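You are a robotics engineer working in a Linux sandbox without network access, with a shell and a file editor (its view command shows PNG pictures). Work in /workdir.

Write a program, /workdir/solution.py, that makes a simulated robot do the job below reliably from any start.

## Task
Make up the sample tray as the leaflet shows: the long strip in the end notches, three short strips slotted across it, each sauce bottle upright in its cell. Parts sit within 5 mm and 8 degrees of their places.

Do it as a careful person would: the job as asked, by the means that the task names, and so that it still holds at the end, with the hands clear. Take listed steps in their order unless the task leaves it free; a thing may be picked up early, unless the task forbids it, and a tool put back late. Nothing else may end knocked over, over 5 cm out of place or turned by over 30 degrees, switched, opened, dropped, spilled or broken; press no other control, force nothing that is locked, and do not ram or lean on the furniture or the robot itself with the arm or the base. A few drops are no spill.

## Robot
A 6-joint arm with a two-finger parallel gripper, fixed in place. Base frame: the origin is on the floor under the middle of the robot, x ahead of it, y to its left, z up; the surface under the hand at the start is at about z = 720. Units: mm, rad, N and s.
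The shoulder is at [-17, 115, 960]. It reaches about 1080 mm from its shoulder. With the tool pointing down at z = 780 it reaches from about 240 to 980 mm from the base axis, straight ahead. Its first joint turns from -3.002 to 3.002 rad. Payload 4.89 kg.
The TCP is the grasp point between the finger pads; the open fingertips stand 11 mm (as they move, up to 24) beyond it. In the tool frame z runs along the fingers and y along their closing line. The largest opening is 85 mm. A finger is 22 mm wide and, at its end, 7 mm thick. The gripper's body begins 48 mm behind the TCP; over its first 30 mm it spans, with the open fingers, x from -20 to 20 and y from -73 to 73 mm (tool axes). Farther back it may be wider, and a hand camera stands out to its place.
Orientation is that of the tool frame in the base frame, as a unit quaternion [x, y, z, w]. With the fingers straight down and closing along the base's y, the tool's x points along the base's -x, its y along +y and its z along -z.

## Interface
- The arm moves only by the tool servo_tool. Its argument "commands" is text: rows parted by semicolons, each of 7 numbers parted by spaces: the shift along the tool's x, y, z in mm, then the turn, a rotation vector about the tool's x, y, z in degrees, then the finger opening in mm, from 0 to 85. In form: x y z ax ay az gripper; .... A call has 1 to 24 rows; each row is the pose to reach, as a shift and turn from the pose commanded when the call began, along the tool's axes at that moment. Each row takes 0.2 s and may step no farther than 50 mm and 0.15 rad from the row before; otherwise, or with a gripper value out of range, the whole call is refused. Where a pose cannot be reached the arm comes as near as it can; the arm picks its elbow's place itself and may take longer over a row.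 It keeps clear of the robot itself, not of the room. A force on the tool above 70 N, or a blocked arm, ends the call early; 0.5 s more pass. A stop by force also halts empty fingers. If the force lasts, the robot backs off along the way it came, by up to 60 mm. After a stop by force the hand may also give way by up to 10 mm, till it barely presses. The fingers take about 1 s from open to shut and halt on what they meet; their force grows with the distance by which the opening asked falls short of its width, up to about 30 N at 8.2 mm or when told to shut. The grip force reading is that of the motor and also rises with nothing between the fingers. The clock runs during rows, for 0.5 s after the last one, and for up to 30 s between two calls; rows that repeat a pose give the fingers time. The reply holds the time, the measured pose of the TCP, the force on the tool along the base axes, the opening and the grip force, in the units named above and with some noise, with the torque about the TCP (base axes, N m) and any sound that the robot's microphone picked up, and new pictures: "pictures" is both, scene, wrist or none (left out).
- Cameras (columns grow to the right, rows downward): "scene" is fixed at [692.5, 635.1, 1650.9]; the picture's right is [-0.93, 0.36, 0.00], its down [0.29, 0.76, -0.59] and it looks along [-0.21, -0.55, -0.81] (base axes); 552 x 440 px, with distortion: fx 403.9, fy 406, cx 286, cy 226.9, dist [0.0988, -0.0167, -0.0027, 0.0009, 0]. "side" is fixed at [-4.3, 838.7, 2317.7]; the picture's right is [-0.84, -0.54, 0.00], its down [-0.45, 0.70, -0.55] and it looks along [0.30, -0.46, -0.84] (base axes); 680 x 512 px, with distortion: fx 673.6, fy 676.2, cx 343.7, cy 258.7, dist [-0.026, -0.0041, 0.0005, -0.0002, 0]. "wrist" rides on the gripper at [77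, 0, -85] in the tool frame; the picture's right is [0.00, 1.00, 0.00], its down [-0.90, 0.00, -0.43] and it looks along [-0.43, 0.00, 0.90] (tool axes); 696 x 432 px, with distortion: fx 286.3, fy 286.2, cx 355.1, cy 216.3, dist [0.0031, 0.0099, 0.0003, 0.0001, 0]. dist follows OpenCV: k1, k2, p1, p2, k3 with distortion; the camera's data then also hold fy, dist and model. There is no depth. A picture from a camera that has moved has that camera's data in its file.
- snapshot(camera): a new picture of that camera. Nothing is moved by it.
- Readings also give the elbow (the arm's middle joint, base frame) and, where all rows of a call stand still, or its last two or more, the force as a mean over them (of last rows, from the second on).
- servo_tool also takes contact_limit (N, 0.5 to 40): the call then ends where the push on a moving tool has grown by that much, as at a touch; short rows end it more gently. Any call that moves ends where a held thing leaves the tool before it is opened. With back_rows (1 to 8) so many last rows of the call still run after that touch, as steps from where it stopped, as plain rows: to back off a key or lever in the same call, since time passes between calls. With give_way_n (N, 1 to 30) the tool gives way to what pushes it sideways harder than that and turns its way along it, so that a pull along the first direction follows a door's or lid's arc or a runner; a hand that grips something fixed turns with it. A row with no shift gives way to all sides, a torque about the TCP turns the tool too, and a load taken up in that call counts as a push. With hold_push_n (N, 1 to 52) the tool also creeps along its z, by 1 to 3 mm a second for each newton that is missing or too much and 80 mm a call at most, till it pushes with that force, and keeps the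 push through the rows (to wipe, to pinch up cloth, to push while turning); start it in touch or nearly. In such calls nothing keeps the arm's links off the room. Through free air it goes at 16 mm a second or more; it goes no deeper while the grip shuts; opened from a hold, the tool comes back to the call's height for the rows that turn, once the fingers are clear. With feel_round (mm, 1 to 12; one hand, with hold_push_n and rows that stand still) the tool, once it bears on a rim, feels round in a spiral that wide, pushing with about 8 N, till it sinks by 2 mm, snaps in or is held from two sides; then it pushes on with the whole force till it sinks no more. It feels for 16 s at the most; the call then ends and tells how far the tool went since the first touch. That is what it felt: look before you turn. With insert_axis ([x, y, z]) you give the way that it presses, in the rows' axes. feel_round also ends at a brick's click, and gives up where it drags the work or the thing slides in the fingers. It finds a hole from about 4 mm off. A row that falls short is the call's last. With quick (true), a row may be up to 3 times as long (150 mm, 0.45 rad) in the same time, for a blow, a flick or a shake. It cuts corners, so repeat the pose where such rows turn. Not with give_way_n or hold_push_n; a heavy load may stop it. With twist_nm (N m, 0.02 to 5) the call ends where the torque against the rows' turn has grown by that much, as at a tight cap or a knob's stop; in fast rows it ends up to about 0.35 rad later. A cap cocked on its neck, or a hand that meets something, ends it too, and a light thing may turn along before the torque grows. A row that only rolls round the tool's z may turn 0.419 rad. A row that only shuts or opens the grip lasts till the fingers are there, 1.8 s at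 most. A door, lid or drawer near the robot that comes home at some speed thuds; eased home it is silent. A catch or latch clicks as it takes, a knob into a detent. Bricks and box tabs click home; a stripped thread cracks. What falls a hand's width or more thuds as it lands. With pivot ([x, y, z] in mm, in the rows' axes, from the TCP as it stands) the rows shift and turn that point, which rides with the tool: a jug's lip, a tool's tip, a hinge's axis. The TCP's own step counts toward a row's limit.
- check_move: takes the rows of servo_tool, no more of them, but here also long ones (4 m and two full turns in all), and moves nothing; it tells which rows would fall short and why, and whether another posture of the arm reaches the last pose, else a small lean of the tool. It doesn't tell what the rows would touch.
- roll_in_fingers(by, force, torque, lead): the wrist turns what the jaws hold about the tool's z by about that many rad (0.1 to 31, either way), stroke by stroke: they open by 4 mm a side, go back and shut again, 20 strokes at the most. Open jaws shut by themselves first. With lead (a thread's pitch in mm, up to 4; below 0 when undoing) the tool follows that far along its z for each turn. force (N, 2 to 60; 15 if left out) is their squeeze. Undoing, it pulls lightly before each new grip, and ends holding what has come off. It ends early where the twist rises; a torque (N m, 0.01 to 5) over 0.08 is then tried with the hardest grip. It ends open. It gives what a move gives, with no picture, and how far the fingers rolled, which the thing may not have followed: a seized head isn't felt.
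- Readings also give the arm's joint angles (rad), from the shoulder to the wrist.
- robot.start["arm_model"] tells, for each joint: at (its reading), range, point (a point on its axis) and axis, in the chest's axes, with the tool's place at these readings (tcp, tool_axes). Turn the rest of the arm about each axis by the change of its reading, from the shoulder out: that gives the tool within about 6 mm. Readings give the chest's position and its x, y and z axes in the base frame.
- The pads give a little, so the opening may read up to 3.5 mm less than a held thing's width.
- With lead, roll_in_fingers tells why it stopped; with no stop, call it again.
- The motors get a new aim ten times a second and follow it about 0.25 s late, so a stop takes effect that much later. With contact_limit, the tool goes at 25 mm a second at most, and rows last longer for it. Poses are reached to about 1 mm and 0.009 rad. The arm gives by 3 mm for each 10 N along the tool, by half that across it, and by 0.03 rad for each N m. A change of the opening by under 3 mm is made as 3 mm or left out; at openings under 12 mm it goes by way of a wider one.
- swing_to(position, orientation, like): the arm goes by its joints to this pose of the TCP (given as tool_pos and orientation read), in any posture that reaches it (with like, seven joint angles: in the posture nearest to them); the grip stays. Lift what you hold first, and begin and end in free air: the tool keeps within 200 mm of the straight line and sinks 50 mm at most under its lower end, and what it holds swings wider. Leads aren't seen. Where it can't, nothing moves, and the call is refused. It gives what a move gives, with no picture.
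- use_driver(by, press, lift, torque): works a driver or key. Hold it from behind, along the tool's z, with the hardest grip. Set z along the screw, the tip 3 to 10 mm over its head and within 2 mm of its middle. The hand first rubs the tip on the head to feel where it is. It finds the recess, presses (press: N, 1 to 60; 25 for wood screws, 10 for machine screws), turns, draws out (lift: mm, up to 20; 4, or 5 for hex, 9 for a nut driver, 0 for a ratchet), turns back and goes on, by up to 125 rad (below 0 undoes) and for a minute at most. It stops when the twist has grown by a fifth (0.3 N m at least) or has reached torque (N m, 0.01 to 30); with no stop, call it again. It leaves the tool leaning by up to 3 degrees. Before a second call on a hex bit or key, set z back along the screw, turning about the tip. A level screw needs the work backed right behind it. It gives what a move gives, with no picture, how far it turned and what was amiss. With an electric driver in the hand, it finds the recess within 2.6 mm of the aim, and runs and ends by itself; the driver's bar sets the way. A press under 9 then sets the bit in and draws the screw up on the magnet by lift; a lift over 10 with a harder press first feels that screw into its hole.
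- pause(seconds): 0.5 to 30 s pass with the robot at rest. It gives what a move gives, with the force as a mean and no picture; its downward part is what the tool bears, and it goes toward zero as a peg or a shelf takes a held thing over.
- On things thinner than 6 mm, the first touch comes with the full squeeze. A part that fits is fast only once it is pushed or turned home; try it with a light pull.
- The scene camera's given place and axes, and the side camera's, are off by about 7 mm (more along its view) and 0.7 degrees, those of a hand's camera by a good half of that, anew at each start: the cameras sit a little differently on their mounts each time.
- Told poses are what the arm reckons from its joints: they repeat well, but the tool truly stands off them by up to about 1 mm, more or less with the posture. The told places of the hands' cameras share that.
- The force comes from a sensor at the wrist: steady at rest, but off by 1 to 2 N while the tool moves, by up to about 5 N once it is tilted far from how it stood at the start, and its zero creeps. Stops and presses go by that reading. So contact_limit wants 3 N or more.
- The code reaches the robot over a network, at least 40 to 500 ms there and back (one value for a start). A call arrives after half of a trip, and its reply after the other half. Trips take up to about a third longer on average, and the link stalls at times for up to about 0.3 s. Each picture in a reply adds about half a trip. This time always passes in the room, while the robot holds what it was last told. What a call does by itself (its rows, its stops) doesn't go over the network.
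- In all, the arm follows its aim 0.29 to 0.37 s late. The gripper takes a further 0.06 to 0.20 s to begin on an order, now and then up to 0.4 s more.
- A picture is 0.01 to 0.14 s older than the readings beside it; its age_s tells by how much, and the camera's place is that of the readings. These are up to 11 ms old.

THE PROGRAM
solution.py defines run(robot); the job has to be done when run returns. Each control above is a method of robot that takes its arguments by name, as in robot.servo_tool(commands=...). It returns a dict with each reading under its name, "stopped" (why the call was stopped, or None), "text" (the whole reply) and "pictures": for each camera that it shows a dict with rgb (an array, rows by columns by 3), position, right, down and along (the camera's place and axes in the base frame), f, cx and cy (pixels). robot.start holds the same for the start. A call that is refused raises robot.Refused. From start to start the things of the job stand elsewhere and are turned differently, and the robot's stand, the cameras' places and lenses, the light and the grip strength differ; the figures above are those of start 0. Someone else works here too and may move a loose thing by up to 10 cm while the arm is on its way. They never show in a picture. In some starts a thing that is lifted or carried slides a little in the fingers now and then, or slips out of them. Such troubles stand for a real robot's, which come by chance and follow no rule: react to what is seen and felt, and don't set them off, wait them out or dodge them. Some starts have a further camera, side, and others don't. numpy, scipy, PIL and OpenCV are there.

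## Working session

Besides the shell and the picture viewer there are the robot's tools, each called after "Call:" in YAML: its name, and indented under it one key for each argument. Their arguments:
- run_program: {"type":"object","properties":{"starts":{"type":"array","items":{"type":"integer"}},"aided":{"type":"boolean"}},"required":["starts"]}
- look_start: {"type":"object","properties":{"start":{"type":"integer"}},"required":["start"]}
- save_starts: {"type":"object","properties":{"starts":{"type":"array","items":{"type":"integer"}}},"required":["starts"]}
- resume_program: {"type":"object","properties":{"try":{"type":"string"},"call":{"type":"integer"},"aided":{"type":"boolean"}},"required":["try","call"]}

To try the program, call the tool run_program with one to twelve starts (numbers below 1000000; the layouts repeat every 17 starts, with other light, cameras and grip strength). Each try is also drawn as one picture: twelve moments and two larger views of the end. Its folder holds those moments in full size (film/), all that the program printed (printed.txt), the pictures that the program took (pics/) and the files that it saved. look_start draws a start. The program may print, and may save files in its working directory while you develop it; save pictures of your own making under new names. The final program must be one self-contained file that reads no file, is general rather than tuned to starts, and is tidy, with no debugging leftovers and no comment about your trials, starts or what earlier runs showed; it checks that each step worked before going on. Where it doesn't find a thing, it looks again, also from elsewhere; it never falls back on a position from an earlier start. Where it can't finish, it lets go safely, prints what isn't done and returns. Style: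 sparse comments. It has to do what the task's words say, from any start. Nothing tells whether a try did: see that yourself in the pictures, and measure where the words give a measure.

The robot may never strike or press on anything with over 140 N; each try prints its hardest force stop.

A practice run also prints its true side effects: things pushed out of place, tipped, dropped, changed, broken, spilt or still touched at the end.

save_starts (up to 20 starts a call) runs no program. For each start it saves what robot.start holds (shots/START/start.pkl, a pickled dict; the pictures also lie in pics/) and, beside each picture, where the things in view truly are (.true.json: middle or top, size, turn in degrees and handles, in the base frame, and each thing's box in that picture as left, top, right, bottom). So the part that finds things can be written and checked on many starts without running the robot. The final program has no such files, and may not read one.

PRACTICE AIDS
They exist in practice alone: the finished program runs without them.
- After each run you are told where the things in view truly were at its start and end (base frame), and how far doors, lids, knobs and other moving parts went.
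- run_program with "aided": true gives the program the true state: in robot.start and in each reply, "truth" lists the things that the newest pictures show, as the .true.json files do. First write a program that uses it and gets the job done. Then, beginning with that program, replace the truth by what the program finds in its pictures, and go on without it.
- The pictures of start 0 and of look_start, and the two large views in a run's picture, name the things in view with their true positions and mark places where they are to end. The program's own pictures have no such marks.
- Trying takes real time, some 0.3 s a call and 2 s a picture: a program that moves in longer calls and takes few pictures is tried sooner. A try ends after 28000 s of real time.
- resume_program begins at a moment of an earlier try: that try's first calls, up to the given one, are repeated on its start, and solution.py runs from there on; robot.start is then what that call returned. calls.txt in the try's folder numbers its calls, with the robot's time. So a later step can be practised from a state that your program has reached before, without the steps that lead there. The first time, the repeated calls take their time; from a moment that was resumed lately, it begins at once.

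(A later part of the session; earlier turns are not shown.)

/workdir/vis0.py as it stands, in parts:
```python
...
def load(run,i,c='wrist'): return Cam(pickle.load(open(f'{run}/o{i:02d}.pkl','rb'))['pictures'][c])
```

View /workdir/pics/m.png

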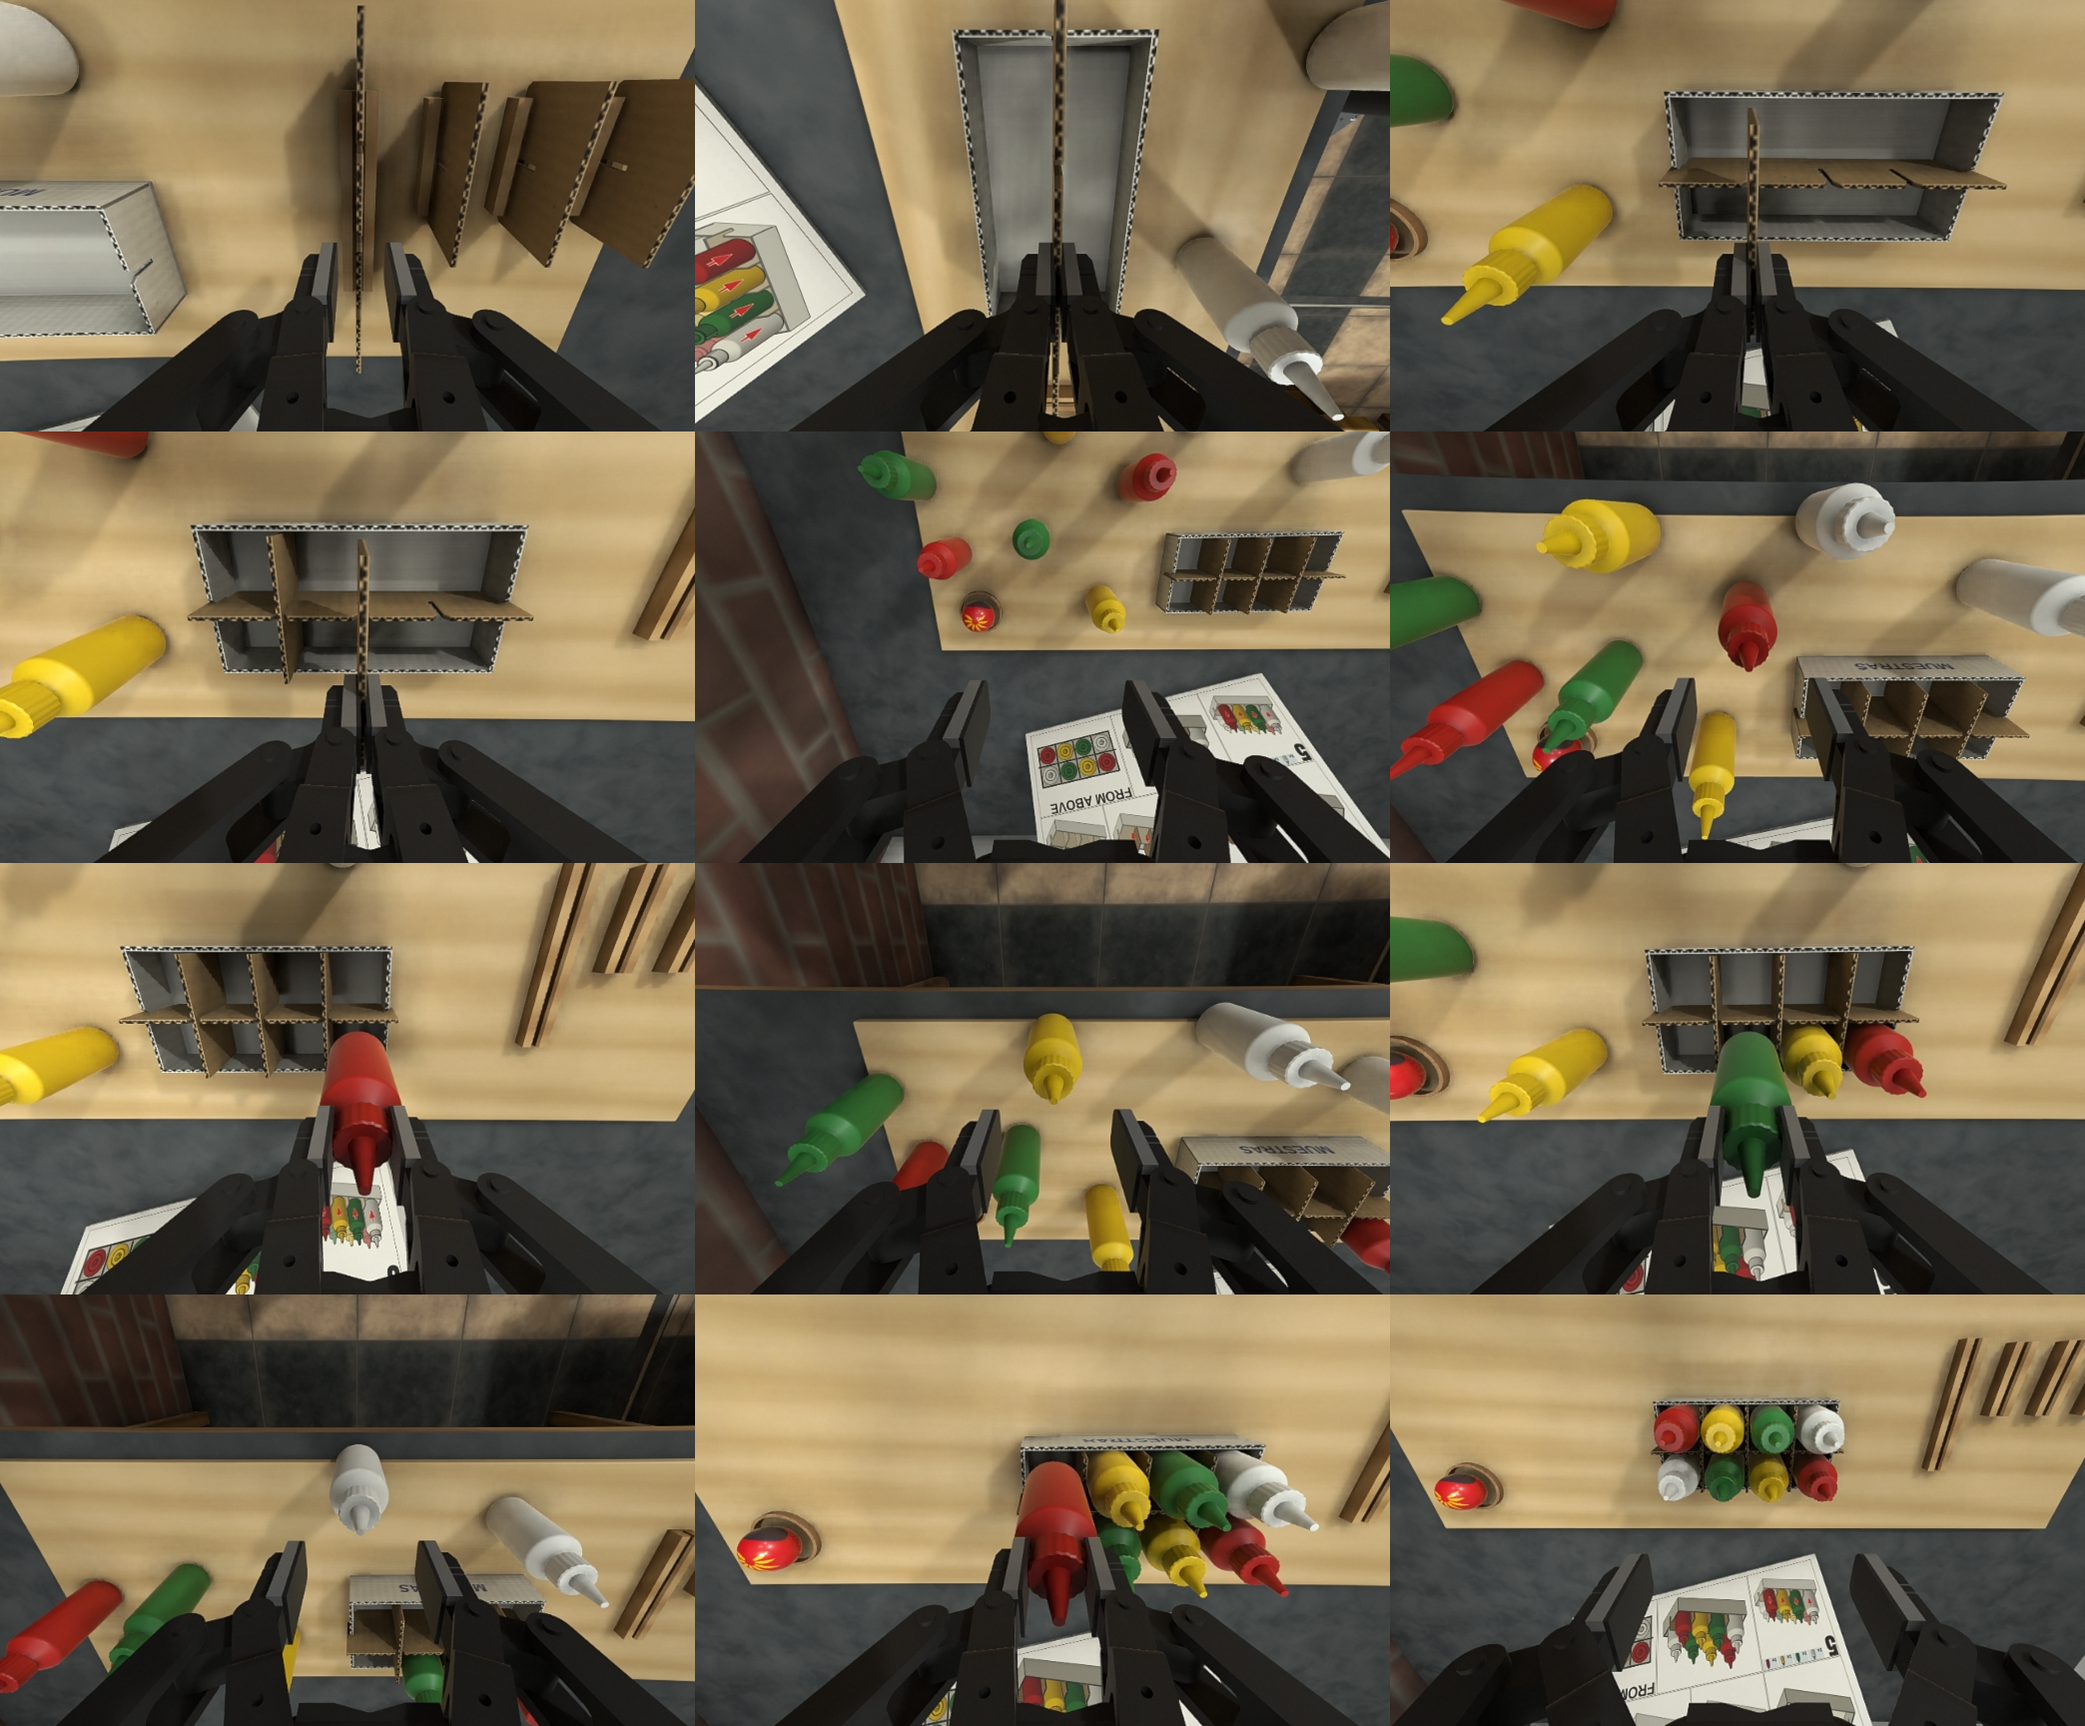

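```bash
cd /workdir; grep -h SLIP runs/006_*/printed.txt | cut -c1-170; grep -v '@@' runs/005_start2/printed.txt | grep '^go' | sed -n '44,64p' | cut -c1-170; python - <<'E'
import pickle
d=pickle.load(open('runs/005_start2/o07.pkl','rb'))
print(d['text'][:1500]); print(d.keys())
d=pickle.load(open('shots/2/start.pkl','rb')); print(d['arm_model'])
E
```

```text
SLIP t 40.2 short [19.8 -0.1 32.4] [ 19.5   0.6 136.5] 0.0 0 [585.0, 467.0, 763.0] gap 0.0 [604.2 466.9 899.5]
SLIP t 18.4 long [-0.9 -0.3 33. ] [-0.4  0.1 38.7] 90.0 0 [699.0, 82.0, 891.0] gap 2.7 [699.2  81.7 929.7]
SLIP t 13.6 long [ 0.5 -0.3 32.9] [  2.3  -0.  167.2] 0.0 0 [613.0, 367.0, 763.0] gap 0.0 [614.6 367.  930.2]
SLIP t 121.0 yellow [-0.4 -0.8 45.8] [-0.6 -0.  50.1] 120.0 0 [674.0, 156.0, 798.0] gap 25.1 [673.6 155.7 848.1]
SLIP t 75.5 short [19.   0.5 31.9] [19.1  0.8 45.9] 0.0 1 [585.0, 567.0, 783.0] gap 2.7 [604.1 566.5 828.9]
SLIP t 79.4 short [19.1  0.8 45.9] [17.3  0.6 47.7] 0.0 3 [653.0, 229.0, 852.0] gap 2.7 [670.2 228.7 899.7]
SLIP t 39.9 short [19.7  0.1 32.8] [18.8  0.  35.8] 0.0 3 [751.0, 86.0, 864.0] gap 2.9 [769.9  85.9 899.8]
SLIP t 83.2 short [20.4  0.3 31.9] [ 41.7  84.1 152.2] 0.0 90 [697.0, 429.0, 747.0] gap 0.0 [738.1 344.6 899.2]
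SLIP t 126.7 yellow [ 0.2  0.5 45.5] [1.000e-01 3.000e-01 1.657e+02] -178.0 0 [615.0, -125.0, 794.0] gap 0.0 [ 614.5 -125.1  959.7]
t: 103.5
tool_pos: [723.8, 153.2, 910.1]
orientation: [-0.003, 1.0, 0.001, -0.001]
force: [-0.2, 0.1, 0.4]
torque: [0.0, -0.03, 0.04]
finger_gap: 26.1
grip_force: 27.7
joint angles: [0.028, 0.534, 0.0, 1.494, 2.028, 1.569, 0.023]
elbow: [276.1, 13.1, 1325.8]
joints allow a turn about the tool's z of: [2.967, -2.967]
chest position: [0.0, -0.1, 960.0]
chest axes: [[1.0, 0.0, 0.0], [0.0, 1.0, 0.0], [0.0, 0.0, 1.0]]
dict_keys(['stopped', 'text', 't', 'tool_pos', 'orientation', 'force', 'torque', 'finger_gap', 'grip_force', 'joint angles', 'elbow', "joints allow a turn about the tool's z of", 'chest position', 'chest axes', 'truth', 'pictures'])
{'at': [0.1501, -0.15516, 0.0, 1.88042, 1.72578, 1.57027, 0.15115], 'range': [[-2.96706, 2.96706], [-1.65806, 1.95477], [0.0, 0.0], [0.03491, 2.86234], [-1.15192, 4.76475], [-2.96706, 2.96706], [-3.05433, 3.05433]], 'point': [[60.0, 0.0, 0.0], [39.4, 136.4, 0.0], [39.4, 136.4, 0.0], [-6.0, -2.9, 419.9], [377.0, 55.0, 359.5], [358.0, 180.6, 359.5], [456.9, 195.6, 259.6]], 'axis': [[0.0, 0.0, 1.0], [-0.1495, 0.9888, 0.0], [0.0, 0.0, 0.0], [-0.1495, 0.9888, 0.0], [0.1495, -0.9888, 0.0], [-0.9888, -0.1495, -0.0005], [0.0004, 0.0006, -1.0]], 'slides': [False, False, False, False, False, False, False], 'tcp': [457.0, 195.7, 117.5], 'tool_axes': [[-1.0, 0.0011, -0.0004], [0.0011, 1.0, 0.0006], [0.0004, 0.0006, -1.0]]}
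```

```bash
cd /workdir; cat > p7.py <<'E'
import numpy as np, cv2, pickle
from scipy.spatial.transform import Rotation as Rot
def Rz(a): return Rot.from_euler('z',a,degrees=True).as_matrix()
def Ry(a): return Rot.from_euler('y',a,degrees=True).as_matrix()
def Rx(a): return Rot.from_euler('x',a,degrees=True).as_matrix()
DOWN=np.diag([-1.,1,-1])
LOG=[]; REC=[]
def say(*a): LOG.append(' '.join(str(x) for x in a))
class Arm:
    def __init__(s,robot):
        s.r=robot; s.take(robot.start); s.grip=85; s.cp=s.p; s.cR=s.R
    def take(s,o):
        s.o=o; s.p=np.array(o['tool_pos'],float); s.R=Rot.from_quat(o['orientation']).as_matrix(); return o
    def go(s,p=None,R=None,grip=None,step=45,pic=None,hold=0,**kw):
        p=s.cp if p is None else np.array(p,float); R=s.cR if R is None else R
        if grip is not None: s.grip=grip
        while True:
            d=s.cR.T@(p-s.cp); w=Rot.from_matrix(s.cR.T@R).as_rotvec()
            n=max(1,int(np.ceil(max(np.linalg.norm(d)/step,np.linalg.norm(w)/0.14))))
            m=min(n,24-hold)
            rows=[np.r_[d*k/n,np.degrees(w)*k/n,s.grip] for k in list(range(1,m+1))+[m]*hold]
            a=dict(kw)
            if pic and m==n: a['pictures']='wrist'
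            o=s.take(s.r.servo_tool(commands='; '.join(' '.join('%.3f'%v for v in r) for r in rows),**a))
            f=m/n
            if o['stopped'] and "row's line" in o['stopped']: f=np.clip((s.cR.T@(s.p-s.cp))@d/max(d@d,1e-6),0,1)
            s.cp=s.cp+s.cR@d*f; s.cR=s.cR@Rot.from_rotvec(w*f).as_matrix()
            if m==n or o['stopped']: break
        if o['stopped'] and "row's line" not in o['stopped']: s.cp=s.p; s.cR=s.R; say('STOP',o['stopped'],s.p)
        if pic: REC.append((pic,o))
        return o
def things(a,n): return [t for t in a.o['truth'] if n in t['name']]
def run(robot):
    try: job(robot)
    finally:
        open('log.txt','w').write('\n'.join(LOG)); pickle.dump([('start',robot.start)]+REC,open('rec.pkl','wb'))
def job(robot):
    a=Arm(robot)
    T=robot.start['truth']
    L=[t for t in T if 'long' in t['name']][0]; yaw=L['yaw']; B=Rz(yaw); L=np.array(L['centre'])
    o=L+B@[35,-235,0]; o[2]=0
    W=lambda x,y,z:o+B@[x,y,z]
    loc=lambda p:B.T@(np.array(p)-o)
    D=B@DOWN
    def near(n,p): return min(things(a,n),key=lambda t:np.linalg.norm(np.array(t['centre'])-p))
    def st(tag,n,tgt):
        t=near(n,a.p)
        say('  %-6s'%tag,'obj',(loc(t['centre'])-tgt).round(1),t['tilt'],'tcp',(loc(a.p)-[*tgt[:2],0]).round(1),'F',a.o['force'],'gap',a.o['finger_gap'],'yaws',[round(s['yaw']-yaw) for s in things(a,'short')],'long',loc(things(a,'long')[0]['centre']).round(1))
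    a.go([a.p[0],a.p[1],1090])
    for y in (270,70,-130,-330): a.go(W(-28,y,1090),D,pic='survey')
    a.go(W(0,0,1000))
    for yw,tilt in ((0,0),(90,0),(90,-22),(0,-22),(-90,-22),(-90,0),(0,15)):
        R=B@Rz(yw)@Ry(tilt)@DOWN
        c=W(0,0,774)-(R@[-0.28,0,0.96])*230
        a.go(c-R@[77,0,-84],R,pic='cal')
    a.go(W(0,0,950),D)
    def looks(x,y):
        for dy in (-45,45): a.go(W(x,y+dy,890),D,grip=60,pic='strip')
    looks(-35,235); a.go(W(-35,235,830),grip=22)
    a.go(W(-35,235,796),step=10); a.go(grip=0); a.go(pic='grasp'); a.go(W(-35,235,830),step=10); a.go(W(-35,235,930),pic='lifted')
    s=90 if yaw>=0 else -90
    a.go(W(0,0,930),Rz(s)@D); a.go(W(0,0,845),pic='held'); tg=np.array([0,0,765.])
    say('long'); st('hover','long',tg)
    a.go(W(0,0,796),step=4,contact_limit=5); st('seat','long',tg); a.go(grip=14); st('open','long',tg); a.go(W(0,0,900),pic='after')
    for k in range(3):
        y=285+50*k; Y=47*(k-1); tg=np.array([0,Y,765.]); say('short')
        looks(-45,y); a.go(W(-45,y,830),grip=20); a.go(W(-45,y,796),step=20); a.go(grip=0); a.go(pic='grasp')
        a.go(W(-45,y,830),step=10); a.go(W(-45,y,900),pic='lifted'); a.go(W(20,Y,900)); a.go(W(20,Y,862),pic='held'); st('hover','short',tg)
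        a.go(W(20,Y,796),step=4,contact_limit=5); st('seat','short',tg); a.go(grip=14); st('open','short',tg); a.go(W(20,Y,900),pic='after'); st('up','short',tg)
    a.go(W(0,0,960),grip=60)
    for y in (-130,-330): a.go(W(-28,y,1090),D,pic='survey2')
    G=Rz(45)@D
    def stand(t):
        c=np.array(t['centre']); say('lying',t['name'],loc(c),t['yaw']-yaw)
        a.go(W(-25,-330,1000),D,grip=60); a.go([*(c+B@[40,110,0])[:2],950],pic='lying')
        ax=Rz(t['yaw'])@[0,1,0]
        if (B.T@ax)[1]>0: ax=-ax
        up=np.array([0,0,1.]); side=np.cross(up,ax)
        def frame(ax,lean):
            z=-up*np.cos(np.radians(lean))+ax*np.sin(np.radians(lean)); x=ax*np.cos(np.radians(lean))+up*np.sin(np.radians(lean))
            return np.c_[x,np.cross(z,x),z]
        touching=any(u is not t and u['tilt']>45 and 1<np.linalg.norm(np.array(u['centre'])-c)<60 for u in things(a,'bottle'))
        s0,lean,gap,back=(97,30,33,6) if touching else (42,20,56,4)
        R=frame(ax,lean); g=c+ax*(s0-62)-R[:,2]*back
        a.go(g-R[:,2]*130,R,grip=gap,pic='lying2'); a.go(g-R[:,2]*50); a.go(g,step=5,contact_limit=6); say('at',a.p-g,a.o['force']); a.go(grip=0); say('gap',a.o['finger_gap'],a.o['force'])
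        a.go(a.cp+[0,0,25],step=10); a.go(a.cp+B@[0,40,110],pic='lyingheld'); n=t['name']; u=near(n,a.p); say('lifted',a.R.T@(u['centre']-a.p),u['tilt'])
        ax2=B@[0,-1,0]; R2=frame(ax2,lean); c2=W(-95,-250,752.5); g2=c2+ax2*(s0-62)-R2[:,2]*back
        a.go(g2+[0,0,130],R2); a.go(g2+[0,0,25]); a.go(g2-[0,0,3],step=3,contact_limit=4); say('put',a.p-g2,a.o['force']); a.go(grip=gap); a.go(a.cp-R2[:,2]*60,step=20); a.go(a.cp+[0,0,80],pic='laid')
        u=near(n,c2); say('laid',loc(u['centre']),u['yaw']-yaw,u['tilt']); robot.pause(seconds=2); a.go(); u=near(n,c2); say('laid',loc(u['centre']),u['yaw']-yaw,u['tilt'])
        c2=np.array(u['centre']); ax2=Rz(u['yaw'])@[0,1,0]
        if (B.T@ax2)[1]>0: ax2=-ax2
        z=-up*.707-ax2*.707; x=up*.707-ax2*.707; R3=np.c_[x,np.cross(z,x),z]; R3=Rot.from_matrix(R3).as_matrix()
        g3=c2+ax2*(48-62)-z*6
        a.go(g3+[0,0,170],D,grip=58); a.go(g3-z*110+[0,0,30],R3,pic='regrasp'); a.go(g3-z*60); a.go(g3,step=5,contact_limit=6); say('at',a.p-g3,a.o['force']); a.go(grip=0); say('gap',a.o['finger_gap'])
        a.go(a.cp+[0,0,25],step=10); a.go(a.cp+[0,0,110],pic='regrasped')
        Q=Rot.from_rotvec(np.cross(ax2,up)*np.pi/2).as_matrix(); R4=Q@R3; g4=W(-95,-270,794)+Q@(g3-c2)
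        a.go(g4+[0,0,100],R4,pic='righted'); u=near(n,a.p); say('righted',u['tilt'],a.o['joint angles']); a.go(g4+[0,0,20]); a.go(g4-[0,0,3],step=3,contact_limit=4); say('put',a.p-g4,a.o['force'])
        a.go(grip=58); a.go(a.cp-R4[:,2]*80,step=20); a.go(a.cp+[0,0,140]); a.go(W(-95,-270,1000),D,pic='stood'); u=near(n,g4); say('stood',loc(u['centre']),u['tilt']); return u
    cells=[(x,y,col) for x,row in ((23.5,['red','yellow','green','white']),(-23.5,['white','green','yellow','red'])) for y,col in zip((70.5,23.5,-23.5,-70.5),row)]
    later=[]
    k=0
    while cells:
        x,y,col=cells.pop(0)
        al=[t for t in things(a,col+' sauce') if not (abs(loc(t['centre'])[0])<50 and abs(loc(t['centre'])[1])<95)]
        c=[t for t in al if t['tilt']<5]
        if not c:
            if (x,y) not in later and cells: later.append((x,y)); cells.append((x,y,col)); continue
            if not al: continue
            c=[stand(al[0])]
        t=c[0]; p=np.array(t['centre']); tg=np.array([x,y,798]); say(col,loc(p)); k+=1
        a.go([p[0],p[1],985],G,grip=50); a.go(p+[0,0,106],pic='hover')
        q=np.array(near(col,p)['centre'])
        if np.linalg.norm(q-p)>3: say('MOVED',q-p); p=q; a.go(p+[0,0,106])
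        a.go(p+[0,0,45],step=20); a.go(grip=0); a.go([p[0],p[1],985],step=30,pic='blift')
        a.go(W(x,y,985)); a.go(W(x,y,910),pic='bheld')
        if a.o['finger_gap']<15: say('LOST',col); a.go(W(x,y,985)); cells.insert(0,(x,y,col)); continue
        st('hover',col,tg)
        a.go(W(x,y,870),step=4,contact_limit=5); st('half',col,tg)
        a.go(W(x,y,840),step=4,contact_limit=4); st('seat',col,tg)
        a.go(hold=2); st('rest',col,tg)
        a.go(grip=33); st('open',col,tg); a.go(W(x,y,880),step=10); st('up',col,tg); a.go(W(x,y,985))
    a.go(W(0,0,1000),D,grip=85,pic='final')
    say('final',[tuple(loc(t['centre'])[:2].round(1).tolist()) for t in things(a,'bottle')])
    a.go(W(-40,-60,1000),pic='final'); a.go(W(40,60,1000),pic='final')
E
cp p7.py solution.py
```

```text
(no output)
```

Call:
run_program:
  starts: [34,39,43]
  aided: true

```text
start 34: the program ran to its end; ended at 519 s after 236 calls; force stops 0; side effects: none; picture: runs/007_start34/film.png
truly, at the start (base frame, mm): long divider strip middle [565.0, 317.0, 763.0], turned 0.0 degrees; short divider strip middle [535.0, 367.0, 763.0], turned 0.0 degrees; short divider strip middle [535.0, 417.0, 763.0], turned 0.0 degrees; short divider strip middle [535.0, 467.0, 763.0], turned 0.0 degrees; red sauce bottle middle [446.0, 40.0, 794.0], turned 114.0 degrees; yellow sauce bottle middle [502.0, -177.0, 794.0], turned -17.0 degrees; green sauce bottle middle [603.0, -425.0, 740.0], turned -179.0 degrees; white sauce bottle middle [647.0, -102.0, 794.0], turned -38.0 degrees; red sauce bottle middle [562.0, -422.0, 740.0], turned -177.0 degrees; yellow sauce bottle middle [640.0, -188.0, 794.0], turned -90.0 degrees; green sauce bottle middle [573.0, -196.0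, 794.0], turned 32.0 degrees; white sauce bottle middle [450.0, 125.0, 794.0], turned -85.0 degrees; rubber ball middle [660.0, -268.0, 754.0], turned -90.0 degrees; white sample tray middle [600.0, 82.0, 753.0], turned -90.0 degrees; bottle work board middle [575.0, 82.0, 733.0], turned -90.0 degrees
truly, at the end (base frame, mm): long divider strip middle [600.0, 82.0, 765.0], turned 90.0 degrees; short divider strip middle [600.0, 36.0, 765.0], turned -3.0 degrees; short divider strip middle [600.0, 82.0, 765.0], turned 0.0 degrees; short divider strip middle [600.0, 130.0, 765.0], turned -3.0 degrees; red sauce bottle middle [622.0, 152.0, 798.0], turned 113.0 degrees; yellow sauce bottle middle [622.0, 107.0, 798.0], turned -18.0 degrees; green sauce bottle middle [575.0, 109.0, 798.0], turned -99.0 degrees; white sauce bottle middle [625.0, 11.0, 798.0], turned -37.0 degrees; red sauce bottle middle [575.0, 15.0, 798.0], turned 168.0 degrees; yellow sauce bottle middle [576.0, 60.0, 798.0], turned -90.0 degrees; green sauce bottle middle [625.0, 57.0, 798.0], turned 30.0 degrees; white sauce bottle middle [576.0, 154.0, 798.0], turned -85.0 degrees; white sample tray middle [600.0, 81.0, 753.0], turned -90.0 degrees; bottle work board middle [575.0, 82.0, 733.0], turned -90.0 degrees; sample tray leaflet middle [939.0, 46.0, 853.0], turned -85.0 degrees

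start 39: the simulator could not run this start; take another

start 43: the program ran to its end; ended at 390 s after 206 calls; force stops 0; side effects: none; picture: runs/007_start43/film.png
truly, at the start (base frame, mm): long divider strip middle [615.0, 367.0, 763.0], turned 0.0 degrees; short divider strip middle [585.0, 417.0, 763.0], turned 0.0 degrees; short divider strip middle [585.0, 467.0, 763.0], turned 0.0 degrees; short divider strip middle [585.0, 517.0, 763.0], turned 0.0 degrees; red sauce bottle middle [495.0, 141.0, 794.0], turned 91.0 degrees; yellow sauce bottle middle [488.0, -147.0, 794.0], turned 8.0 degrees; green sauce bottle middle [554.0, -227.0, 794.0], turned -115.0 degrees; white sauce bottle middle [504.0, 71.0, 794.0], turned -164.0 degrees; red sauce bottle middle [644.0, -246.0, 794.0], turned -19.0 degrees; yellow sauce bottle middle [706.0, -52.0, 794.0], turned 30.0 degrees; green sauce bottle middle [591.0, -122.0, 794.0], turned -166.0 degrees; white sauce bottle middle [557.0, -358.0, 740.0], turned 4.0 degrees
truly, at the end (base frame, mm): long divider strip middle [651.0, 133.0, 765.0], turned 90.0 degrees; short divider strip middle [651.0, 86.0, 765.0], turned 1.0 degrees; short divider strip middle [651.0, 133.0, 765.0], turned 0.0 degrees; short divider strip middle [650.0, 179.0, 765.0], turned -3.0 degrees; red sauce bottle middle [676.0, 200.0, 798.0], turned 90.0 degrees; yellow sauce bottle middle [673.0, 156.0, 798.0], turned 9.0 degrees; green sauce bottle middle [674.0, 108.0, 798.0], turned -115.0 degrees; white sauce bottle middle [673.0, 65.0, 798.0], turned -163.0 degrees; red sauce bottle middle [626.0, 63.0, 798.0], turned -18.0 degrees; yellow sauce bottle middle [627.0, 108.0, 798.0],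 turned 30.0 degrees; green sauce bottle middle [629.0, 159.0, 798.0], turned -159.0 degrees; white sauce bottle middle [626.0, 204.0, 798.0], turned -23.0 degrees; white sample tray middle [651.0, 132.0, 753.0], turned -90.0 degrees; bottle work board middle [625.0, 132.0, 733.0], turned -90.0 degrees; sample tray leaflet middle [1006.0, 169.0, 853.0], turned -80.0 degrees
```

```bash
cd /workdir; ls runs/007_start34; sed 's/  */ /g; s/\[ /[/g' runs/007_start34/log.txt | cut -c1-150
```

```text
calls.txt
film
film.png
log.txt
pics
printed.txt
rec.pkl
solution.py
long
 hover obj [1. -2. 47.] 0 tcp [6.000e-01 3.000e-01 8.452e+02] F [-0.1, 0.2, 0.1] gap 2.9 yaws [0, 0, 0] long [1. -2. 812.]
 seat obj [1. -2. 0.] 0 tcp [5.000e-01 0.000e+00 7.974e+02] F [-0.4, -0.3, 0.3] gap 2.9 yaws [0, 0, 0] long [1. -2. 765.]
 open obj [1. -2. 0.] 0 tcp [5.000e-01 0.000e+00 7.974e+02] F [-0.6, 0.4, -0.1] gap 14.1 yaws [0, 0, 0] long [1. -2. 765.]
short
 hover obj [0. 0. 64.] 0 tcp [2.040e+01 1.000e-01 8.619e+02] F [-0.1, 0.3, 0.2] gap 2.9 yaws [0, 0, 0] long [1. -2. 765.]
 seat obj [-1. 0. 0.] 0 tcp [2.020e+01 1.000e-01 7.983e+02] F [-0.4, 0.1, 0.9] gap 2.9 yaws [0, 0, 0] long [0. 0. 765.]
 open obj [-1. 0. 0.] 0 tcp [2.020e+01 1.000e-01 7.983e+02] F [-0.5, -0.2, 0.0] gap 14.1 yaws [0, 0, 0] long [0. 0. 765.]
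 up obj [-1. 0. 0.] 0 tcp [20.4 0. 900.4] F [-0.2, -0.1, 0.4] gap 14.1 yaws [0, 0, 0] long [0. 0. 765.]
short
 hover obj [0. 0. 64.] 0 tcp [20.1 0. 862. ] F [-0.4, -0.1, 0.1] gap 2.9 yaws [0, 0, 0] long [0. 0. 765.]
 seat obj [0. 0. 0.] 0 tcp [2.060e+01 1.000e-01 7.978e+02] F [-0.9, -0.3, 3.0] gap 2.9 yaws [0, 0, 0] long [0. 0. 765.]
 open obj [0. 0. 0.] 0 tcp [2.070e+01 2.000e-01 7.959e+02] F [-0.4, -0.2, -0.1] gap 14.1 yaws [0, 0, 0] long [0. 0. 765.]
 up obj [0. 0. 0.] 0 tcp [1.990e+01 3.000e-01 9.002e+02] F [-0.4, 0.0, -0.7] gap 14.1 yaws [0, 0, 0] long [0. 0. 765.]
short
 hover obj [0. 0. 64.] 0 tcp [2.050e+01 2.000e-01 8.619e+02] F [-0.1, -0.3, 0.5] gap 2.9 yaws [0, 0, 0] long [0. 0. 765.]
 seat obj [0. 0. 0.] 0 tcp [1.970e+01 3.000e-01 7.974e+02] F [-0.3, -0.8, 0.7] gap 2.9 yaws [0, 0, 0] long [0. 0. 765.]
 open obj [0. 0. 0.] 0 tcp [1.970e+01 3.000e-01 7.974e+02] F [-0.2, -0.8, 0.1] gap 14.1 yaws [0, 0, 0] long [0. 0. 765.]
 up obj [0. 0. 0.] 0 tcp [1.97e+01 3.00e-01 9.00e+02] F [-0.6, 0.0, -0.5] gap 14.1 yaws [0, 0, 0] long [0. 0. 765.]
red [-154. -42. 794.]
 hover obj [1.5 -0.5 67. ] 0 tcp [8.000e-01 -3.000e-01 9.097e+02] F [-0.3, -0.2, -0.5] gap 25.5 yaws [0, 0, 0] long [0. 0. 765.]
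 half obj [0.5 -0.5 27. ] 0 tcp [4.000e-01 -7.000e-01 8.699e+02] F [0.1, 0.0, 0.0] gap 25.5 yaws [0, 0, 0] long [0. 0. 765.]
 seat obj [0.5 -0.5 0. ] 0 tcp [4.000e-01 -6.000e-01 8.432e+02] F [-0.2, -0.4, 0.6] gap 25.5 yaws [0, 0, 0] long [0. 0. 765.]
 rest obj [0.5 -0.5 0. ] 0 tcp [4.000e-01 -6.000e-01 8.432e+02] F [0.1, 0.1, 0.5] gap 25.5 yaws [0, 0, 0] long [0. 0. 765.]
 open obj [-1.5 -0.5 0. ] 0 tcp [4.000e-01 -6.000e-01 8.432e+02] F [0.0, -0.1, -0.2] gap 33.2 yaws [0, 0, 0] long [0. 0. 765.]
 up obj [-1.5 -0.5 0. ] 0 tcp [5.000e-01 -5.000e-01 8.798e+02] F [0.1, -0.7, -0.2] gap 33.2 yaws [0, 0, 0] long [0. 0. 765.]
yellow [-98. -259. 794.]
 hover obj [0.5 -0.5 66. ] 0 tcp [2.000e-01 5.000e-01 9.093e+02] F [0.0, -0.2, 0.2] gap 26.0 yaws [0, 0, 0] long [0. 0. 765.]
 half obj [0.5 -0.5 27. ] 0 tcp [8.000e-01 4.000e-01 8.699e+02] F [-0.2, -0.2, 0.0] gap 26.0 yaws [0, 0, 0] long [0. 0. 765.]
 seat obj [0.5 -0.5 0. ] 0 tcp [7.00e-01 3.00e-01 8.43e+02] F [-0.5, 0.0, 0.7] gap 26.0 yaws [0, 0, 0] long [0. 0. 765.]
 rest obj [0.5 -0.5 0. ] 0 tcp [8.000e-01 3.000e-01 8.431e+02] F [-0.4, 0.1, 0.8] gap 26.0 yaws [0, 0, 0] long [0. 0. 765.]
 open obj [-1.5 1.5 0. ] 0 tcp [8.000e-01 3.000e-01 8.431e+02] F [-0.7, 0.2, 0.2] gap 33.7 yaws [0, 0, 0] long [0. 0. 765.]
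 up obj [-1.5 1.5 0. ] 0 tcp [6.000e-01 4.000e-01 8.796e+02] F [-0.5, -0.1, -0.2] gap 33.7 yaws [0, 0, 0] long [0. 0. 765.]
green [-27. -278. 794.]
 hover obj [0.5 -1.5 62. ] 0 tcp [1.000e-01 -1.200e+00 9.103e+02] F [-0.7, -0.5, -0.4] gap 25.3 yaws [0, 0, 0] long [0. 0. 765.]
 half obj [0.5 -1.5 21. ] 0 tcp [2.000e-01 -1.200e+00 8.698e+02] F [-0.4, -0.2, -0.3] gap 25.3 yaws [0, 0, 0] long [0. 0. 765.]
 seat obj [1.5 -1.5 0. ] 0 tcp [8.000e-01 -1.300e+00 8.483e+02] F [-0.4, -0.2, 1.1] gap 25.3 yaws [0, 0, 0] long [0. 0. 765.]
 rest obj [0.5 -0.5 0. ] 0 tcp [1.000e-01 -5.000e-01 8.483e+02] F [-0.6, -0.2, -0.1] gap 25.3 yaws [0, 0, 0] long [0. 0. 765.]
 open obj [0.5 -0.5 0. ] 0 tcp [1.000e-01 -6.000e-01 8.483e+02] F [-0.3, -0.1, 0.0] gap 33.2 yaws [0, 0, 0] long [0. 0. 765.]
 up obj [0.5 -0.5 0. ] 0 tcp [2.000e-01 -1.100e+00 8.804e+02] F [-0.3, 0.0, -0.4] gap 33.2 yaws [0, 0, 0] long [0. 0. 765.]
white [47. -184. 794.]
 hover obj [1.5 -0.5 67. ] 0 tcp [5.000e-01 -2.000e-01 9.096e+02] F [-0.7, -0.2, -0.4] gap 25.5 yaws [0, 0, 0] long [0. 0. 765.]
 half obj [1.5 -0.5 27. ] 0 tcp [4.0e-01 -2.0e-01 8.7e+02] F [-0.1, -0.1, -0.5] gap 25.5 yaws [0, 0, 0] long [0. 0. 765.]
 seat obj [1.5 -0.5 0. ] 0 tcp [4.000e-01 1.000e-01 8.427e+02] F [0.2, 0.3, 0.4] gap 25.5 yaws [0, 0, 0] long [0. 0. 765.]
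 rest obj [1.5 -0.5 0. ] 0 tcp [4.000e-01 1.000e-01 8.427e+02] F [0.0, 0.2, 0.2] gap 25.5 yaws [0, 0, 0] long [0. 0. 765.]
 open obj [1.5 -0.5 0. ] 0 tcp [4.000e-01 1.000e-01 8.427e+02] F [-0.2, 0.1, -0.1] gap 33.2 yaws [0, 0, 0] long [0. 0. 765.]
 up obj [1.5 -0.5 0. ] 0 tcp [-1.000e-01 -2.000e-01 8.798e+02] F [0.1, -0.1, -0.1] gap 33.2 yaws [0, 0, 0] long [0. 0. 765.]
white [-150. 43. 794.]
 hover obj [0.5 -0.5 67. ] 0 tcp [4.000e-01 -1.000e-01 9.094e+02] F [0.0, 0.0, -0.1] gap 25.5 yaws [0, 0, 0] long [0. 0. 765.]
 half obj [0.5 -0.5 28. ] 0 tcp [5.000e-01 2.000e-01 8.704e+02] F [-0.1, -0.2, -0.3] gap 25.5 yaws [0, 0, 0] long [0. 0. 765.]
 seat obj [0.5 -0.5 0. ] 0 tcp [2.000e-01 3.000e-01 8.429e+02] F [-0.1, -0.2, 1.1] gap 25.5 yaws [0, 0, 0] long [0. 0. 765.]
 rest obj [0.5 -0.5 0. ] 0 tcp [2.000e-01 3.000e-01 8.429e+02] F [-0.3, -0.4, 0.6] gap 25.5 yaws [0, 0, 0] long [0. 0. 765.]
 open obj [-0.5 1.5 0. ] 0 tcp [2.000e-01 3.000e-01 8.429e+02] F [-0.1, -0.6, 0.3] gap 33.2 yaws [0, 0, 0] long [0. 0. 765.]
 up obj [-0.5 1.5 0. ] 0 tcp [4.000e-01 -2.000e-01 8.796e+02] F [-0.6, -0.2, -0.5] gap 33.2 yaws [0, 0, 0] long [0. 0. 765.]
yellow [40. -270. 794.]
 hover obj [1.5 -0.5 67. ] 0 tcp [0.000e+00 -6.000e-01 9.098e+02] F [-0.5, -0.5, 0.1] gap 25.3 yaws [0, 0, 0] long [0. 0. 765.]
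 half obj [1.5 -0.5 27. ] 0 tcp [6.000e-01 -4.000e-01 8.698e+02] F [-0.2, -0.7, -0.1] gap 25.3 yaws [0, 0, 0] long [0. 0. 765.]
 seat obj [0.5 -0.5 0. ] 0 tcp [-1.000e-01 -3.000e-01 8.427e+02] F [-0.3, -0.3, 0.4] gap 25.3 yaws [0, 0, 0] long [0. 0. 765.]
 rest obj [0.5 -0.5 0. ] 0 tcp [-1.000e-01 -3.000e-01 8.427e+02] F [0.0, -0.3, 0.3] gap 25.3 yaws [0, 0, 0] long [0. 0. 765.]
 open obj [-1.5 1.5 0. ] 0 tcp [-1.000e-01 -3.000e-01 8.427e+02] F [0.1, -0.5, 0.3] gap 32.8 yaws [0, 0, 0] long [0. 0. 765.]
 up obj [-1.5 1.5 0. ] 0 tcp [-3.000e-01 -4.000e-01 8.808e+02] F [-0.1, -0.7, -0.3] gap 32.8 yaws [0, 0, 0] long [0. 0. 765.]
lying green sauce bottle [3. -507. 740.] -179.0
at [0.04152299 -0.70487375 2.40384758] [-1.7, -1.3, 3.2]
gap 25.5 [-1.4, -2.1, 5.1]
lifted [-31.99474316 -0.36932452 -9.58018839] 90
put [-0.1 -0.6 1.80384758] [-2.6, -1.7, 0.0]
laid [-93. -249. 752.] 179.0 90
laid [-93. -249. 752.] 179.0 90
at [0.62969942 -0.45651381 0.158 ] [1.2, 1.7, 1.1]
gap 40.5
righted 17 [-0.33, 0.321, 0.0, 2.29, 2.909, 2.313, 1.141]
put [0.62596689 -0.44135392 5.458 ] [-2.8, -1.9, 0.2]
stood [-94. -263. 794.] 0
green [-94. -263. 794.]
 hover obj [1.5 0.5 66. ] 0 tcp [2.000e-01 0.000e+00 9.095e+02] F [0.1, -0.1, -0.1] gap 25.5 yaws [0, 0, 0] long [0. 0. 765.]
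 half obj [1.5 -0.5 26. ] 0 tcp [2.000e-01 -5.000e-01 8.698e+02] F [-0.3, -0.2, 0.1] gap 25.5 yaws [0, 0, 0] long [0. 0. 765.]
 seat obj [1.5 -0.5 0. ] 0 tcp [2.000e-01 -3.000e-01 8.434e+02] F [-0.4, -0.4, 0.7] gap 25.5 yaws [0, -1, 0] long [0. 0. 765.]
 rest obj [1.5 -0.5 0. ] 0 tcp [1.000e-01 -3.000e-01 8.435e+02] F [-0.4, -0.4, 0.4] gap 25.5 yaws [0, -1, 0] long [0. 0. 765.]
 open obj [-1.5 3.5 0. ] 0 tcp [1.000e-01 -3.000e-01 8.434e+02] F [-0.6, -0.7, 0.2] gap 33.2 yaws [0, -1, -3] long [0. 0. 765.]
 up obj [-1.5 3.5 0. ] 0 tcp [0.000e+00 -2.000e-01 8.796e+02] F [-0.2, -0.2, 0.2] gap 33.2 yaws [0, -1, -3] long [0. 0. 765.]
lying red sauce bottle [-48. -505. 740.] -179.0
at [-0.12707557 -0.26482611 0.24122952] [-1.6, -1.1, -0.5]
gap 40.5 [-1.7, -1.4, 2.2]
lifted [18.13102349 0.02182176 11.8564544 ] 90
put [0.1 -0.46808057 0.84122952] [-2.0, -1.1, 1.0]
laid [-98. -250. 752.] -180.0 90
laid [-98. -250. 752.] -180.0 90
at [0.6 -0.458 0.158] [1.5, 2.4, 1.4]
gap 40.7
righted 1 [-0.333, 0.319, 0.0, 2.297, 2.936, 2.304, 1.114]
put [0.4 -0.842 1.558] [-3.1, -2.5, -0.4]
stood [-94. -271. 794.] 0
red [-94. -271. 794.]
 hover obj [1.5 -0.5 66. ] 1 tcp [6.000e-01 -7.000e-01 9.098e+02] F [-0.4, -0.9, -0.3] gap 26.0 yaws [0, -1, -3] long [0. 0. 765.]
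 half obj [1.5 -0.5 26. ] 1 tcp [4.000e-01 -4.000e-01 8.697e+02] F [-0.1, -0.2, 0.2] gap 26.0 yaws [0, -1, -3] long [0. 0. 765.]
 seat obj [1.5 -0.5 0. ] 1 tcp [8.000e-01 -3.000e-01 8.434e+02] F [-0.4, -0.1, 1.2] gap 26.0 yaws [0, 0, -3] long [0. 0. 765.]
 rest obj [1.5 -0.5 0. ] 0 tcp [8.000e-01 -3.000e-01 8.434e+02] F [0.2, -0.5, 1.0] gap 26.0 yaws [0, 0, -3] long [0. 0. 765.]
 open obj [-0.5 3.5 0. ] 1 tcp [8.000e-01 -3.000e-01 8.434e+02] F [-0.1, -0.6, 0.1] gap 33.7 yaws [-3, 0, -3] long [0. 0. 765.]
 up obj [-1.5 3.5 0. ] 0 tcp [2.000e-01 -6.000e-01 8.797e+02] F [0.1, -0.6, -0.3] gap 33.7 yaws [-3, 0, -3] long [0. 0. 765.]
final [(22.0, 70.0), (22.0, 25.0), (-25.0, 27.0), (25.0, -71.0), (-25.0, -67.0), (-24.0, -22.0), (25.0, -25.0), (-24.0, 72.0), (-25.0, 0.0)]
```

```bash
cd /workdir; python - <<'E'
s=open('p7.py').read()
s=s.replace("a.go(p+[0,0,45],step=20); a.go(grip=0);","a.go(p+[0,0,47],step=20); a.go(grip=0); say('closed',a.o['force'],a.p[2]-p[2]+62);")
s=s.replace("a.go(hold=2); st('rest',col,tg)","a.go(a.cp+[0,0,1.5]); st('rest',col,tg)")
s=s.replace("a.go(W(x,y,870),step=4,contact_limit=5); st('half',col,tg)","")
s=s.replace("LOG=[]; REC=[]","LOG=[]; REC=[]; np.set_printoptions(suppress=True,precision=1)")
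open('p7.py','w').write(s); open('solution.py','w').write(s)
E
```

```text
(no output)
```

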